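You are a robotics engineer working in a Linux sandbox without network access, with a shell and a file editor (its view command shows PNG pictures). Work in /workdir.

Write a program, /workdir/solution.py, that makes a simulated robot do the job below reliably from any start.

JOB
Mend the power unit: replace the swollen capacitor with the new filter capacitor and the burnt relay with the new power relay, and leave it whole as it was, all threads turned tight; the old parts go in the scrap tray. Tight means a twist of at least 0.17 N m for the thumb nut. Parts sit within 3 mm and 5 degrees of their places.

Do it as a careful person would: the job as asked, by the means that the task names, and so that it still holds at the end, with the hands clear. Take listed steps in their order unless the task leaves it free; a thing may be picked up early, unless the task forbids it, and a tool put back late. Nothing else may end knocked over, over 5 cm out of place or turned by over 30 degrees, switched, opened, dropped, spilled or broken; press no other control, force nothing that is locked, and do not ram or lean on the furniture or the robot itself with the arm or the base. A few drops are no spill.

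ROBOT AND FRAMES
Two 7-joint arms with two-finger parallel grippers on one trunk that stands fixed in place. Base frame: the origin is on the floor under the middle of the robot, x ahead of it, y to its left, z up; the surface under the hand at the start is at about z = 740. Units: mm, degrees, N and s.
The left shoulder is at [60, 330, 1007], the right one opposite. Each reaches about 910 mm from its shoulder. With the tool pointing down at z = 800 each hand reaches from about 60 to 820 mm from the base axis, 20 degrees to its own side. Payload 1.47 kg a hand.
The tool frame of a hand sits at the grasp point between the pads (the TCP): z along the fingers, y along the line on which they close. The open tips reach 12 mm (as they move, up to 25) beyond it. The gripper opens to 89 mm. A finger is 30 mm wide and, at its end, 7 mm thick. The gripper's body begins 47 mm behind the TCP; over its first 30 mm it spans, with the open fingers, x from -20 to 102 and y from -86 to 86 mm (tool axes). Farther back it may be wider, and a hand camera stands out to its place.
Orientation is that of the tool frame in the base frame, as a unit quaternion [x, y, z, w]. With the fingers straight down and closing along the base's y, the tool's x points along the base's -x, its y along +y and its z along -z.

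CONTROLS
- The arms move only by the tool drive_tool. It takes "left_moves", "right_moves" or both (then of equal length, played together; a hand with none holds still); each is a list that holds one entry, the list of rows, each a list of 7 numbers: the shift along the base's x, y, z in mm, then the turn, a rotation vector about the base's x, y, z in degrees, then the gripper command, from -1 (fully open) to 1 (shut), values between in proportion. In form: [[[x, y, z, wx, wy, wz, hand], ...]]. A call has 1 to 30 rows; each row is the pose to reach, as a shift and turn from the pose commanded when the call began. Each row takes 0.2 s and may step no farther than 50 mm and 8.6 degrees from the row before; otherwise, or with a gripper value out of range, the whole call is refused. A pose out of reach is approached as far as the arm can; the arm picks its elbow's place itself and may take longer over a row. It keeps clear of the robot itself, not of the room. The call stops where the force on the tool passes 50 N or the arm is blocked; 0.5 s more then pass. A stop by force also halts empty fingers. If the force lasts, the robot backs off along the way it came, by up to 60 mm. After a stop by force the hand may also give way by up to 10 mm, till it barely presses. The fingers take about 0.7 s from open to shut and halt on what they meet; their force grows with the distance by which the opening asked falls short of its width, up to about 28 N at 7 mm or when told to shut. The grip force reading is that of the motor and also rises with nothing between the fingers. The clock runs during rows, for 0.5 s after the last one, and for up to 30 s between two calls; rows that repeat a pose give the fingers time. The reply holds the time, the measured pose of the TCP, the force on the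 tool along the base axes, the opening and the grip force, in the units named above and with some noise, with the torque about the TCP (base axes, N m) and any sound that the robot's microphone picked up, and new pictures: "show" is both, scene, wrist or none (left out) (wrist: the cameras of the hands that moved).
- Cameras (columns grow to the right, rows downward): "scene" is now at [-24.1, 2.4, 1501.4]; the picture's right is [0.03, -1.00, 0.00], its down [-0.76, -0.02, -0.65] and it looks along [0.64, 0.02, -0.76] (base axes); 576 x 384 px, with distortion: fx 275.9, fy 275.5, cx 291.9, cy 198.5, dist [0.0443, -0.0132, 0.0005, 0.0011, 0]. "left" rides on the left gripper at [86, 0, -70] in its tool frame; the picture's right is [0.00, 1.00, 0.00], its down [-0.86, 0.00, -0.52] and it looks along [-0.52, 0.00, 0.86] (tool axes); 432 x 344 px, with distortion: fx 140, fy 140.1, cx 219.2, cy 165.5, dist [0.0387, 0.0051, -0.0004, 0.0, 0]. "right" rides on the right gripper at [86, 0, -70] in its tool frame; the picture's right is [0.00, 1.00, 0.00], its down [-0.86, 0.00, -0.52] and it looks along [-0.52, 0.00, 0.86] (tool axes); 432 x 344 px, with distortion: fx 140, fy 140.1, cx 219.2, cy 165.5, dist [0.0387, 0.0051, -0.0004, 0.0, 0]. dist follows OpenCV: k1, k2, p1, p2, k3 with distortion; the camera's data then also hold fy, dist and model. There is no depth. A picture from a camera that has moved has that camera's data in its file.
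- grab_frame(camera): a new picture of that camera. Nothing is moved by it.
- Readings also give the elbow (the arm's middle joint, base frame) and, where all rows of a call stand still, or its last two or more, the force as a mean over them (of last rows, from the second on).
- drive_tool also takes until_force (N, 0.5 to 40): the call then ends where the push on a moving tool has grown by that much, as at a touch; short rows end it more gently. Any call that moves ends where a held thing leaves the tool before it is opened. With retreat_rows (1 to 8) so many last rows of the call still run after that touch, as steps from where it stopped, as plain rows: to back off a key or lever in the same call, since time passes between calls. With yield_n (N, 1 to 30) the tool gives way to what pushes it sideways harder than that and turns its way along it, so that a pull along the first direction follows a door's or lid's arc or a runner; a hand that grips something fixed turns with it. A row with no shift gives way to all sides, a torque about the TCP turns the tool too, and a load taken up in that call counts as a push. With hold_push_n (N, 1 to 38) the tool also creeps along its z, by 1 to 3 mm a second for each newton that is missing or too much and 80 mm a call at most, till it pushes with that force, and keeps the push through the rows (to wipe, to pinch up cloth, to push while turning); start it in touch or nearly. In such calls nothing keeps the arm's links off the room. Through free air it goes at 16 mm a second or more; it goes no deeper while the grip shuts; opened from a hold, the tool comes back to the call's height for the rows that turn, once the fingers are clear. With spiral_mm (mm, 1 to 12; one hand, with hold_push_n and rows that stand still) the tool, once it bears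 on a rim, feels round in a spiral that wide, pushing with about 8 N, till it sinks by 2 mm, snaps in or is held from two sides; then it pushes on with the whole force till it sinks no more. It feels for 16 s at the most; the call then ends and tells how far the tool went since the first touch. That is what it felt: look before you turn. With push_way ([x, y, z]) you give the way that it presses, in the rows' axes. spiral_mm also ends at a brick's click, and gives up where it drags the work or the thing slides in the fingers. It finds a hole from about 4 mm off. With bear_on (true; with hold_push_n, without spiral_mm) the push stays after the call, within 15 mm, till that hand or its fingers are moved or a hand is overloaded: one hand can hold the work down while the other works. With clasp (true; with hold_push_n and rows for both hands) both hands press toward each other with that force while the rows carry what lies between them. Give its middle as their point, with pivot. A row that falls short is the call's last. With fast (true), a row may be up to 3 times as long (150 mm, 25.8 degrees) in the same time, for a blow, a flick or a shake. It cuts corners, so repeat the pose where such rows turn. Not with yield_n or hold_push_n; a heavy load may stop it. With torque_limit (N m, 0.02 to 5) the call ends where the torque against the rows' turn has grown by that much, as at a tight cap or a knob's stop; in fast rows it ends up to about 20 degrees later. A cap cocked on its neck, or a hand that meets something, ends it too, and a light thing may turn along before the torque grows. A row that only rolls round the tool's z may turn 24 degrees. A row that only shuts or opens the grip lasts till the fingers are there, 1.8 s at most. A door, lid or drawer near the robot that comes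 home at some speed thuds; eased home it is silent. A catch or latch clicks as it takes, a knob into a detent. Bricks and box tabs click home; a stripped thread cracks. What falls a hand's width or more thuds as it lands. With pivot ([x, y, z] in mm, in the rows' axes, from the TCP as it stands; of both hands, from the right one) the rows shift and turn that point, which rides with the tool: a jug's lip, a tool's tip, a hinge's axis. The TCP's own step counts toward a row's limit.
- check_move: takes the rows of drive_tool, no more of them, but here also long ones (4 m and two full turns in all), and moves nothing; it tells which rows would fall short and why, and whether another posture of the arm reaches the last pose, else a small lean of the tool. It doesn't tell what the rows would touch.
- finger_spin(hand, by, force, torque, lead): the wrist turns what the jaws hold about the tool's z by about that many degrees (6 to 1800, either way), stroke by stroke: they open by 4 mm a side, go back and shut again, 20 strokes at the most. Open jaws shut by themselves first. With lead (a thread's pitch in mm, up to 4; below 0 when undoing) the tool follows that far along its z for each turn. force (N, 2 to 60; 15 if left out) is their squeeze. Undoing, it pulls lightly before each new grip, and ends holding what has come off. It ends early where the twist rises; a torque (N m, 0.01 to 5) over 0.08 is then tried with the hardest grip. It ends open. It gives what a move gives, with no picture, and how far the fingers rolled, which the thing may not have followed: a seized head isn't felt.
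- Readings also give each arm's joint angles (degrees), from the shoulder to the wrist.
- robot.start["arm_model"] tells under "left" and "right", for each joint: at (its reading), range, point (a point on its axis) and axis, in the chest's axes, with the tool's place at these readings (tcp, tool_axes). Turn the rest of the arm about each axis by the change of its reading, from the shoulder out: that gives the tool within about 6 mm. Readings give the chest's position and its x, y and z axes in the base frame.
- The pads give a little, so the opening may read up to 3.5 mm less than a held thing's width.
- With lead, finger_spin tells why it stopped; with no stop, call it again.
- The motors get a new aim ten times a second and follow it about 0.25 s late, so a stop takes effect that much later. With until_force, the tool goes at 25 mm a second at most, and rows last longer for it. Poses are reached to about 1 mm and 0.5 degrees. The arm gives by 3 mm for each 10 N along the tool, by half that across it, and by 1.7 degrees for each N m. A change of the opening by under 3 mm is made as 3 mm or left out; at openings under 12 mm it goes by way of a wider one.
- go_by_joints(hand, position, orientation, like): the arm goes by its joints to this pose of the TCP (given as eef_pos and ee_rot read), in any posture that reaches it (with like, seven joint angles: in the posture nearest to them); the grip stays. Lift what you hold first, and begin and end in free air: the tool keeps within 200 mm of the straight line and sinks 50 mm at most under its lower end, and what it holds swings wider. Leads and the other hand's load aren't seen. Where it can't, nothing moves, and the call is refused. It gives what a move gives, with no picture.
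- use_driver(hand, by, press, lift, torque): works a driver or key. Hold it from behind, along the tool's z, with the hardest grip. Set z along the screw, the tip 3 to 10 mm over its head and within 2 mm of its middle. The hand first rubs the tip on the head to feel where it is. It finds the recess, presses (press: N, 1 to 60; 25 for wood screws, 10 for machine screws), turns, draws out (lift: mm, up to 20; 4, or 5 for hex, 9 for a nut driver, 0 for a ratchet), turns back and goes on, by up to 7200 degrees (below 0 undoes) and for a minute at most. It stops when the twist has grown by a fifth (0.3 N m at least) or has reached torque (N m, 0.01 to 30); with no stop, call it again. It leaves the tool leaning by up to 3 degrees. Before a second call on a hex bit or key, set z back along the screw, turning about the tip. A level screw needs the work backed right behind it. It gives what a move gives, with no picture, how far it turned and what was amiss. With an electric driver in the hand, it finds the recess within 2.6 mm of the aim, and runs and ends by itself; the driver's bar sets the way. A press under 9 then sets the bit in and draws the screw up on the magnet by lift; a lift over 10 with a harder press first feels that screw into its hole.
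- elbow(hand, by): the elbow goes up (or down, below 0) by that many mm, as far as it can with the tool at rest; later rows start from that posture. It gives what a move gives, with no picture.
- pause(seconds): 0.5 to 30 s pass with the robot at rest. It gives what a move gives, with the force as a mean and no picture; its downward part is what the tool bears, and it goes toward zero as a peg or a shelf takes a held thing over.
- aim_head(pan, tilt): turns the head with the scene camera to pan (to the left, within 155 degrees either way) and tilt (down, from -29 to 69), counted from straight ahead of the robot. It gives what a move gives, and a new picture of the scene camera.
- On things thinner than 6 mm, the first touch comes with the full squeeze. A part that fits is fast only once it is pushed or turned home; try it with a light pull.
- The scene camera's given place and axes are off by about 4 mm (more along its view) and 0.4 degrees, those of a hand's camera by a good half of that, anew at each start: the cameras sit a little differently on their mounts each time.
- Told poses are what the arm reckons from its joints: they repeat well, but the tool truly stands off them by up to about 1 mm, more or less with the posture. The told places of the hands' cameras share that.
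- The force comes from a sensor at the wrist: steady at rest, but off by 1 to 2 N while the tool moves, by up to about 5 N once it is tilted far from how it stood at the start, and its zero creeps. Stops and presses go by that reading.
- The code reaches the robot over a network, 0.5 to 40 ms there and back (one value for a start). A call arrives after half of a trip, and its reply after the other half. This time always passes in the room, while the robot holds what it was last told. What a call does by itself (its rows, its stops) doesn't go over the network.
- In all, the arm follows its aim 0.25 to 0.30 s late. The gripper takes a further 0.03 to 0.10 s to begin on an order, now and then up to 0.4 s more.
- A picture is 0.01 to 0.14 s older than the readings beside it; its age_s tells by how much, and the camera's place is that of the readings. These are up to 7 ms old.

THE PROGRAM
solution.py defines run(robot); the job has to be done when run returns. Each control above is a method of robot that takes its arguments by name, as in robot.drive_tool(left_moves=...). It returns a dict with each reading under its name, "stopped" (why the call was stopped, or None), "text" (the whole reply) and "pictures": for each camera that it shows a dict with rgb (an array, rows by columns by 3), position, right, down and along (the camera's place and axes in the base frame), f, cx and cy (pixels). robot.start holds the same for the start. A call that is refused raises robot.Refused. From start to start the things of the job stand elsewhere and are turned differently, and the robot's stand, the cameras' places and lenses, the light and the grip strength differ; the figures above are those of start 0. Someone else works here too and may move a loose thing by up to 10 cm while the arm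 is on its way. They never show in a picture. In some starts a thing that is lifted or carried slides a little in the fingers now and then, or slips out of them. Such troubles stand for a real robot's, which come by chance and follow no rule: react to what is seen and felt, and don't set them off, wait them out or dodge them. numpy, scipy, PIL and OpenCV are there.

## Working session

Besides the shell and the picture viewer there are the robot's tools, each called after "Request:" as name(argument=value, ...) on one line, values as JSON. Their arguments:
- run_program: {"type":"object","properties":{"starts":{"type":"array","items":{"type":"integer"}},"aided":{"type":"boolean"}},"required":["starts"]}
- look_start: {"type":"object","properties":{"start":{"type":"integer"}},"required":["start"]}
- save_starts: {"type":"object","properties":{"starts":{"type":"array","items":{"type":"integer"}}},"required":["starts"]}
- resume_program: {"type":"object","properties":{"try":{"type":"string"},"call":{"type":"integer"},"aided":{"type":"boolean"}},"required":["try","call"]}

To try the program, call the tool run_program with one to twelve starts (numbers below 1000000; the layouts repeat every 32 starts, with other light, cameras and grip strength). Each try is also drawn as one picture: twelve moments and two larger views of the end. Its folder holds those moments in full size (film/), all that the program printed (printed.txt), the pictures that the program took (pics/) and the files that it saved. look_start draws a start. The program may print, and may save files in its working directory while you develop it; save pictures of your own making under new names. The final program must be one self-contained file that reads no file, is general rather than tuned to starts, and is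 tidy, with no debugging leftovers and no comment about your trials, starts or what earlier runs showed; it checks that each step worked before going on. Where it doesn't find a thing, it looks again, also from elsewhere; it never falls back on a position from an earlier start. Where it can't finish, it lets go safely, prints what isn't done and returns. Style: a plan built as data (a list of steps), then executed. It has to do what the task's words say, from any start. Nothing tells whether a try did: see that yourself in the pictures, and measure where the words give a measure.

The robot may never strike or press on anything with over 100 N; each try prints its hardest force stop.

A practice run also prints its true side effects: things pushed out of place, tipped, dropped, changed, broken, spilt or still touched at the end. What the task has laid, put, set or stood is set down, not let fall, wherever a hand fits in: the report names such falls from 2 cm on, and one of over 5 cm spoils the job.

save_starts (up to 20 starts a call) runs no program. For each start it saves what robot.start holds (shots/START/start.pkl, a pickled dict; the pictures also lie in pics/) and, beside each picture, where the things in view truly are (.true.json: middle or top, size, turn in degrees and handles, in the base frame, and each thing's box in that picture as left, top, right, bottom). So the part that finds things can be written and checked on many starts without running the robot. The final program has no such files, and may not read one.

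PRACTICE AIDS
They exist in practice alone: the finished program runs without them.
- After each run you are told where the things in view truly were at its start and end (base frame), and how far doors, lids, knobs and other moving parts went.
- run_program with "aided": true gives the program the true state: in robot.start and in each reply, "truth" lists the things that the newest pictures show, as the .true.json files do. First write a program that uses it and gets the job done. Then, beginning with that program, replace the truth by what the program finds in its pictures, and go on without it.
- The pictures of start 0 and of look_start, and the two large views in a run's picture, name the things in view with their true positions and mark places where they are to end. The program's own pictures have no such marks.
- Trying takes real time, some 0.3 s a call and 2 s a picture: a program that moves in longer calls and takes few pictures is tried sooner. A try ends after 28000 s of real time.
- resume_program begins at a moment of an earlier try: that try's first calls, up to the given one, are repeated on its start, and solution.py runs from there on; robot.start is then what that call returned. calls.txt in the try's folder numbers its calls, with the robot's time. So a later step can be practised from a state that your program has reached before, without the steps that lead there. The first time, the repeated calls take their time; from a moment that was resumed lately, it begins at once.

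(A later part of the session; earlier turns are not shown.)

```bash
cd /workdir; wc -l dev/src/*.py dev/*.py; cat dev/build.sh dev/lg.sh
```

```text
   118 dev/src/10_base.py
   116 dev/src/20_chain.py
   115 dev/src/22_shapes.py
   253 dev/src/25_view.py
   217 dev/src/27_things.py
   247 dev/src/30_arm.py
   236 dev/src/40_rig.py
   357 dev/src/50_skills.py
   165 dev/src/90_plan.py
    13 dev/avg.py
    58 dev/ba.py
   130 dev/dbg.py
    20 dev/e1.py
    15 dev/e2.py
    15 dev/e3.py
    19 dev/e4.py
    22 dev/e5.py
    14 dev/e6.py
    17 dev/e7.py
    18 dev/e8.py
    44 dev/e9.py
    26 dev/fake.py
    31 dev/geo.py
    26 dev/kin.py
    62 dev/lib0.py
    16 dev/mont.py
     8 dev/parts.py
    22 dev/quick.py
    32 dev/resume.py
    18 dev/show.py
     9 dev/sub.py
    19 dev/t1.py
    10 dev/t10.py
    11 dev/t11.py
     5 dev/t12.py
    14 dev/t13.py
    15 dev/t14.py
    22 dev/t15.py
    19 dev/t16.py
    36 dev/t2.py
     9 dev/t3.py
    14 dev/t4.py
    24 dev/t5.py
    10 dev/t6.py
    25 dev/t7.py
    26 dev/t8.py
     8 dev/t9.py
     4 dev/truth.py
    58 dev/vis.py
     7 dev/x1.py
    26 dev/x_peck.py
  2821 total
#!/bin/bash
cd /workdir; cat dev/src/*.py "$@" > solution.py; python3 -c "import ast;ast.parse(open('solution.py').read())"
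#!/bin/bash
# usage: lg.sh RUN [extra grep -v pattern]
for r in /workdir/runs/$1*; do echo "#### $r"; grep -v "mount\| push \|real \|${2:-zzzz}" $r/log.txt | sed 's/filter capacitor/cap/; s/power //; s/the commanded pose.*one//; s/ (tilt \([0-9]*\))/ t\1/; s/  */ /g' | cut -c1-190; done
```

```bash
cd /workdir; cat dev/src/10_base.py dev/src/20_chain.py dev/src/22_shapes.py
```

```text
"""Mend the power unit: swap its capacitor and its relay, then close it up again.

The right hand opens the unit, pulls the old parts and plugs in the new ones.
The new parts lie on their sides, so the left hand lifts each one by its pin end
and offers it to the right hand, which takes it by the head.

Lengths are in mm, angles in degrees, forces in N; poses are 4 x 4 matrices.
"""
import copy
import itertools
from collections import namedtuple

import cv2
import numpy as np
from scipy.spatial.transform import Rotation as Rot

TABLE = 740.0


class Failed(Exception):
    """A step that can't be finished."""


class Slipped(Exception):
    """An attempt that went wrong in a way that a fresh attempt may mend."""


# ---------------------------------------------------------------- poses

def shift(x=0.0, y=0.0, z=0.0):
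    pose = np.eye(4)
    pose[:3, 3] = x, y, z
    return pose


def turn(x=0.0, y=0.0, z=0.0):
    pose = np.eye(4)
    pose[:3, :3] = cv2.Rodrigues(np.radians([x, y, z]))[0]
    return pose


def inv(pose):
    return np.linalg.inv(pose)


def carry(pose, points):
    return np.asarray(points, float) @ pose[:3, :3].T + pose[:3, 3]


def rotvec(pose):
    return Rot.from_matrix(pose[:3, :3]).as_rotvec(degrees=True)


def heading(vector):
    return float(np.degrees(np.arctan2(vector[1], vector[0])))


def wrap(angle, period=360.0):
    return (angle + period / 2) % period - period / 2


def unit_vector(vector):
    vector = np.asarray(vector, float)
    return vector / np.maximum(np.linalg.norm(vector, axis=-1, keepdims=True), 1e-9)


def flat(x, y, z=TABLE, yaw=0.0):
    """The pose of a level thing."""
    return shift(x, y, z) @ turn(z=yaw)


FINGERS_DOWN = turn(y=180)


def over(x, y, z, yaw=0.0):
    """A tool pose with the fingers down; at yaw 0 the camera is on the robot's side."""
    return flat(x, y, z, yaw) @ FINGERS_DOWN


def raised(pose, by):
    return shift(z=by) @ pose


def at_height(pose, z):
    return raised(pose, z - pose[2, 3])


def apart(first, second):
    return float(np.linalg.norm((first - second)[:3, 3]))


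def aligning(start, end):
    """The least turn that takes one direction into another."""
    axis = np.cross(start, end)
    return turn(*unit_vector(axis) * np.degrees(np.arctan2(np.linalg.norm(axis), np.dot(start, end))))


UP = np.array([0.0, 0.0, 1.0])
LEVEL = np.eye(4)
Box = namedtuple("Box", "pose half")


def box(pose, x, y, z):
    """The box that spans these ranges in the frame of the pose."""
    low, high = np.array([x, y, z], float).T
    return Box(pose @ shift(*(low + high) / 2), (high - low) / 2)


def distance_to(boxes, points):
    """The signed distance from each point to the nearest of the boxes."""
    nearest = np.full(points.shape[:-1], 1e4)
    for pose, half in boxes:
        beyond = np.abs((points - pose[:3, 3]) @ pose[:3, :3]) - half
        gap = np.linalg.norm(np.maximum(beyond, 0), axis=-1) + np.minimum(beyond.max(-1), 0)
        nearest = np.minimum(nearest, gap)
    return nearest


# ---------------------------------------------------------------- arm geometry

OPEN = 89.0
FINGER_HALF = 15.0


def tip_reach(width):
    """How far the fingertips stand beyond the TCP at this opening."""
    return float(np.interp(width, [0, 22, 36, 45, 60, 75, 89], [24.6, 25.4, 24.7, 23.7, 21.1, 17.2, 12.3]))


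def hand_balls(width):
    """Balls (x, y, z, radius) in the tool frame that cover the fingers, the body and the camera."""
    tip, half = tip_reach(width), width / 2
    balls = [(0, 0, -140, 48), (-36, 0, -100, 27), (86, 0, -70, 26), (50, 0, -100, 24)]
    for side in (-1, 1):
        balls += [(x, side * (half + 4), tip - back, 4.5) for x in (-11, 0, 11) for back in (4.5, 12, 20, 28, 36)]
        balls += [(x, side * (half + 8), tip - back, 5.5) for x in (-5, 5) for back in (19, 28, 36)]
        balls += [(0, side * (half + 10), tip - 46, 14), (0, side * (half + 24), tip - 63, 19),
                  (0, side * 24, -80, 33), (0, side * 20, -112, 38)]
    return np.array(balls, float)


class Chain:
    """The joints of one arm. Its methods take many postures at once, one to a row."""

    def __init__(self, start, side):
        model = start["arm_model"][side]
        chest = np.eye(4)
        chest[:3, :3], chest[:3, 3] = np.array(start["chest axes"]).T, start["chest position"]
        self.zero = np.array(model["at"])
        self.low, self.high = np.array(model["range"]).T
        self.points = carry(chest, model["point"])
        self.axes = unit_vector(model["axis"]) @ chest[:3, :3].T
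        self.tool = np.eye(4)
        self.tool[:3, :3] = Rot.from_matrix(np.array(model["tool_axes"]).T).as_matrix()
        self.tool[:3, 3] = model["tcp"]
        self.tool = chest @ self.tool
        self.cross = np.array([np.cross(np.eye(3), axis) for axis in self.axes])

    def forward(self, postures):
        """The tool poses, and the points and axes of the joints."""
        angles = np.radians(np.atleast_2d(postures) - self.zero)[..., None, None]
        turns = np.eye(3) + np.sin(angles) * self.cross + (1 - np.cos(angles)) * (self.cross @ self.cross)
        links = np.tile(np.eye(4), turns.shape[:2] + (1, 1))
        links[..., :3, :3] = turns
        links[..., :3, 3] = self.points - np.einsum("njab,jb->nja", turns, self.points)
        for joint in range(1, 7):
            links[:, joint] = links[:, joint - 1] @ links[:, joint]
        points = np.einsum("njab,jb->nja", links[..., :3, :3], self.points) + links[..., :3, 3]
        axes = np.einsum("njab,jb->nja", links[..., :3, :3], self.axes)
        return links[:, 6] @ self.tool, points, axes

    def _toward(self, postures, pose, damping):
        """The least change of the joints that leads toward the pose, and how far off the tool is."""
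        tools, points, axes = self.forward(postures)
        lever = 200.0
        jacobian = np.concatenate([np.cross(axes, tools[:, None, :3, 3] - points), lever * axes], -1)
        off = np.c_[pose[:3, 3] - tools[:, :3, 3],
                    lever * Rot.from_matrix(pose[:3, :3] @ tools[:, :3, :3].transpose(0, 2, 1)).as_rotvec()]
        normal = jacobian.transpose(0, 2, 1) @ jacobian + damping ** 2 * np.eye(6)
        change = (jacobian @ np.linalg.solve(normal, off[..., None]))[..., 0]
        return np.degrees(change), np.linalg.norm(off, axis=1)

    def postures(self, pose, near):
        """A spread of postures that reach the pose, with the elbow above the wrist's line."""
        bearing = heading(pose[:3, 3] - self.points[0]) * np.sign(self.axes[0, 2])
        found = np.array([near] + [[bearing - 0.6 * swivel, 35, swivel, 90, wrist, 70, near[6]]
                                   for swivel in range(-120, 121, 15) for wrist in (-70, 0, 70)], float)
        for _ in range(28):
            change, off = self._toward(found, pose, 8.0)
            found += change * np.minimum(1, 25 / (np.abs(change).max(1, keepdims=True) + 1e-9))
        found = wrap(found)
        return found[(off < 0.5) & (self.play(found) > 3)]

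    def follow(self, postures, poses):
        """The postures that the controller passes while the tool moves through these poses."""
        postures, path = np.atleast_2d(postures).astype(float), []
        for pose in poses:
            for _ in range(2):
                change, off = self._toward(postures, pose, 2.0)
                postures = postures + np.clip(change, -15, 15)
            path.append(np.where(off[:, None] < 3, postures, self.high))
        return np.stack(path, 1)

    def play(self, postures):
        """How far the joint nearest to its end is from that end."""
        return np.minimum(postures - self.low, self.high - postures).min(-1)

    def balls(self, postures, hand):
        """The middles and radii of balls that cover the arm, followed by the given balls of the hand."""
        tools, points, axes = self.forward(postures)
        shoulder, elbow, wrist, flange = points[:, 0], points[:, 3], points[:, 5], points[:, 6]
        forearm = axes[:, 4] * np.sign(np.sum(axes[:, 4] * (wrist - elbow), 1, keepdims=True))
        links = [((shoulder + elbow) / 2, 68), (elbow - 20 * axes[:, 3], 55), (elbow + 68 * axes[:, 3], 58),
                 (wrist - 325 * forearm + 30 * axes[:, 3], 55), (wrist - 220 * forearm, 55),
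                 (wrist - 140 * forearm, 52), (wrist - 25 * forearm + 50 * axes[:, 5], 48),
                 (wrist - 25 * forearm - 50 * axes[:, 5], 48), (flange - 110 * tools[:, :3, 2], 55),
                 (flange - 40 * tools[:, :3, 2], 50)]
        held = hand[:, :3] @ tools[:, :3, :3].transpose(0, 2, 1) + tools[:, None, :3, 3]
        middles = np.concatenate([np.stack([middle for middle, _ in links], 1), held], 1)
        return middles, np.r_[[radius for _, radius in links], hand[:, 3]]


def poses_between(first, last, step=15.0, angle=6.0):
    """Poses along the straight way from one pose to another, without the first."""
    way, spin = last[:3, 3] - first[:3, 3], rotvec(last @ inv(first))
    count = max(1, int(np.ceil(max(np.linalg.norm(way) / step, np.linalg.norm(spin) / angle) - 1e-6)))
    poses = []
    for share in np.arange(1, count + 1) / count:
        pose = turn(*spin * share) @ first
        pose[:3, 3] = first[:3, 3] + way * share
        poses.append(pose)
    return poses


# ---------------------------------------------------------------- shapes

class Shape:
    """What a camera sees of a thing.

    edges: rows of (point, direction, normal of one face, normal of the other face, way to the redder side).
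    spots: rows of (point, normal times area), each with the name of its colour.
    solids: boxes that hide what lies behind them.
    """

    def __init__(self, edges, spots, colours, solids=()):
        self.edges, self.spots = np.reshape(edges, (-1, 5, 3)), np.reshape(spots, (-1, 2, 3))
        self.colours, self.solids = np.array(colours, str), list(solids)

    def __add__(self, other):
        return Shape(np.vstack([self.edges, other.edges]), np.vstack([self.spots, other.spots]),
                     np.r_[self.colours, other.colours], self.solids + other.solids)

    def placed(self, pose):
        edges, spots = self.edges @ pose[:3, :3].T, self.spots @ pose[:3, :3].T
        edges[:, 0] += pose[:3, 3]
        spots[:, 0] += pose[:3, 3]
        return Shape(edges, spots, self.colours, [Box(pose @ place, half) for place, half in self.solids])

    def edges_only(self):
        return Shape(self.edges, [], [])

    @property
    def middle(self):
        return self.edges[:, 0].mean(0)


NOTHING = Shape([], [], [])
# Whether a colour is redder (1) or bluer (-1) than what usually lies beside it.
WARMTH = {"blue": -1, "slate": -1, "orange": 1, "red": 1, "yellow": 1, "brass": 1, "cream": 1, "silver": 1}


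def rectangle(x, y):
    return np.array([[x[0], y[0]], [x[1], y[0]], [x[1], y[1]], [x[0], y[1]]], float)


def square(half):
    return rectangle((-half, half), (-half, half))


def circle(radius, count=36):
    angles = np.linspace(0, 2 * np.pi, count, endpoint=False)
    return radius * np.c_[np.cos(angles), np.sin(angles)]


def shares(length, step):
    count = max(1, round(length / step))
    return (np.arange(count) + 0.5) / count


def line(start, end, normal, other=(0, 0, 0), step=2.5, warm=(0, 0, 0)):
    """An edge between faces with these normals; with one normal, a border painted on that face."""
    start, way = np.array(start, float), np.subtract(end, start)
    return Shape([[start + share * way, unit_vector(way), normal, other, warm]
                  for share in shares(np.linalg.norm(way), step)], [], [])


def face(outline, z, colour, up=1.0, step=2.5):
    """The spots of a level face."""
    low, size = outline.min(0), np.ptp(outline, axis=0)
    grid = [low + size * (a, b) for a in shares(size[0], step) for b in shares(size[1], step)]
    spots = [[(*point, z), (0, 0, up * size.prod() / len(grid))] for point in grid
             if colour and cv2.pointPolygonTest(outline.astype(np.float32), tuple(point), False) > 0]
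    return Shape([], spots, [colour] * len(spots))


def patch(outline, z, colour, step=2.5):
    """A level patch of colour with its border."""
    borders = (line((*a, z), (*b, z), UP, step=step, warm=WARMTH.get(colour, 0) * np.cross(UP, (*b - a, 0)))
               for a, b in zip(outline, np.roll(outline, -1, 0)))
    return sum(borders, face(outline, z, colour, step=1.5 * step))


def prism(outline, z, side=None, top=None, bottom=None, step=2.5, rims=(0, 1)):
    """An upright solid with these colours; rims tells which of the lower and the upper rim show as edges."""
    shape = face(outline, z[1], top, 1.0, 1.5 * step) + face(outline, z[0], bottom, -1.0, 1.5 * step)
    ends, cold = np.roll(outline, -1, 0), -WARMTH.get(side, 0)
    normals = unit_vector(np.c_[(ends - outline)[:, ::-1] * (1, -1), np.zeros(len(ends))])
    for a, b, normal, before in zip(outline, ends, normals, np.roll(normals, 1, 0)):
        shape += line((*a, z[0]), (*a, z[1]), normal, before, step, cold * (normal + before))
        for rim in rims:
            lid = (2 * rim - 1) * UP
            shape += line((*a, z[rim]), (*b, z[rim]), normal, lid, step, cold * (normal + lid))
        wide, high = np.linalg.norm(b - a), z[1] - z[0]
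        grid = [(*(a + (b - a) * s), z[0] + high * t) for s in shares(wide, 2 * step) for t in shares(high, 2 * step)]
        if side:
            shape += Shape([], [[point, normal * wide * high / len(grid)] for point in grid], [side] * len(grid))
    return shape


def solid(x, y, z):
    return Shape([], [], [], [box(np.eye(4), x, y, z)])


def corners(of):
    signs = np.array([[x, y, z] for x in (-1, 1) for y in (-1, 1) for z in (-1, 1)])
    return carry(of.pose, signs * of.half)


def hidden(points, eye, boxes):
    """Which points lie behind one of the boxes."""
    behind = np.zeros(len(points), bool)
    for pose, half in boxes:
        start = (eye - pose[:3, 3]) @ pose[:3, :3]
        way = (points - eye) @ pose[:3, :3] + 1e-9
        cuts = np.stack([(0.6 - half - start) / way, (half - 0.6 - start) / way])
        behind |= np.maximum(cuts.min(0).max(1), 0) < np.minimum(cuts.max(0).min(1), 1)
    return behind
```

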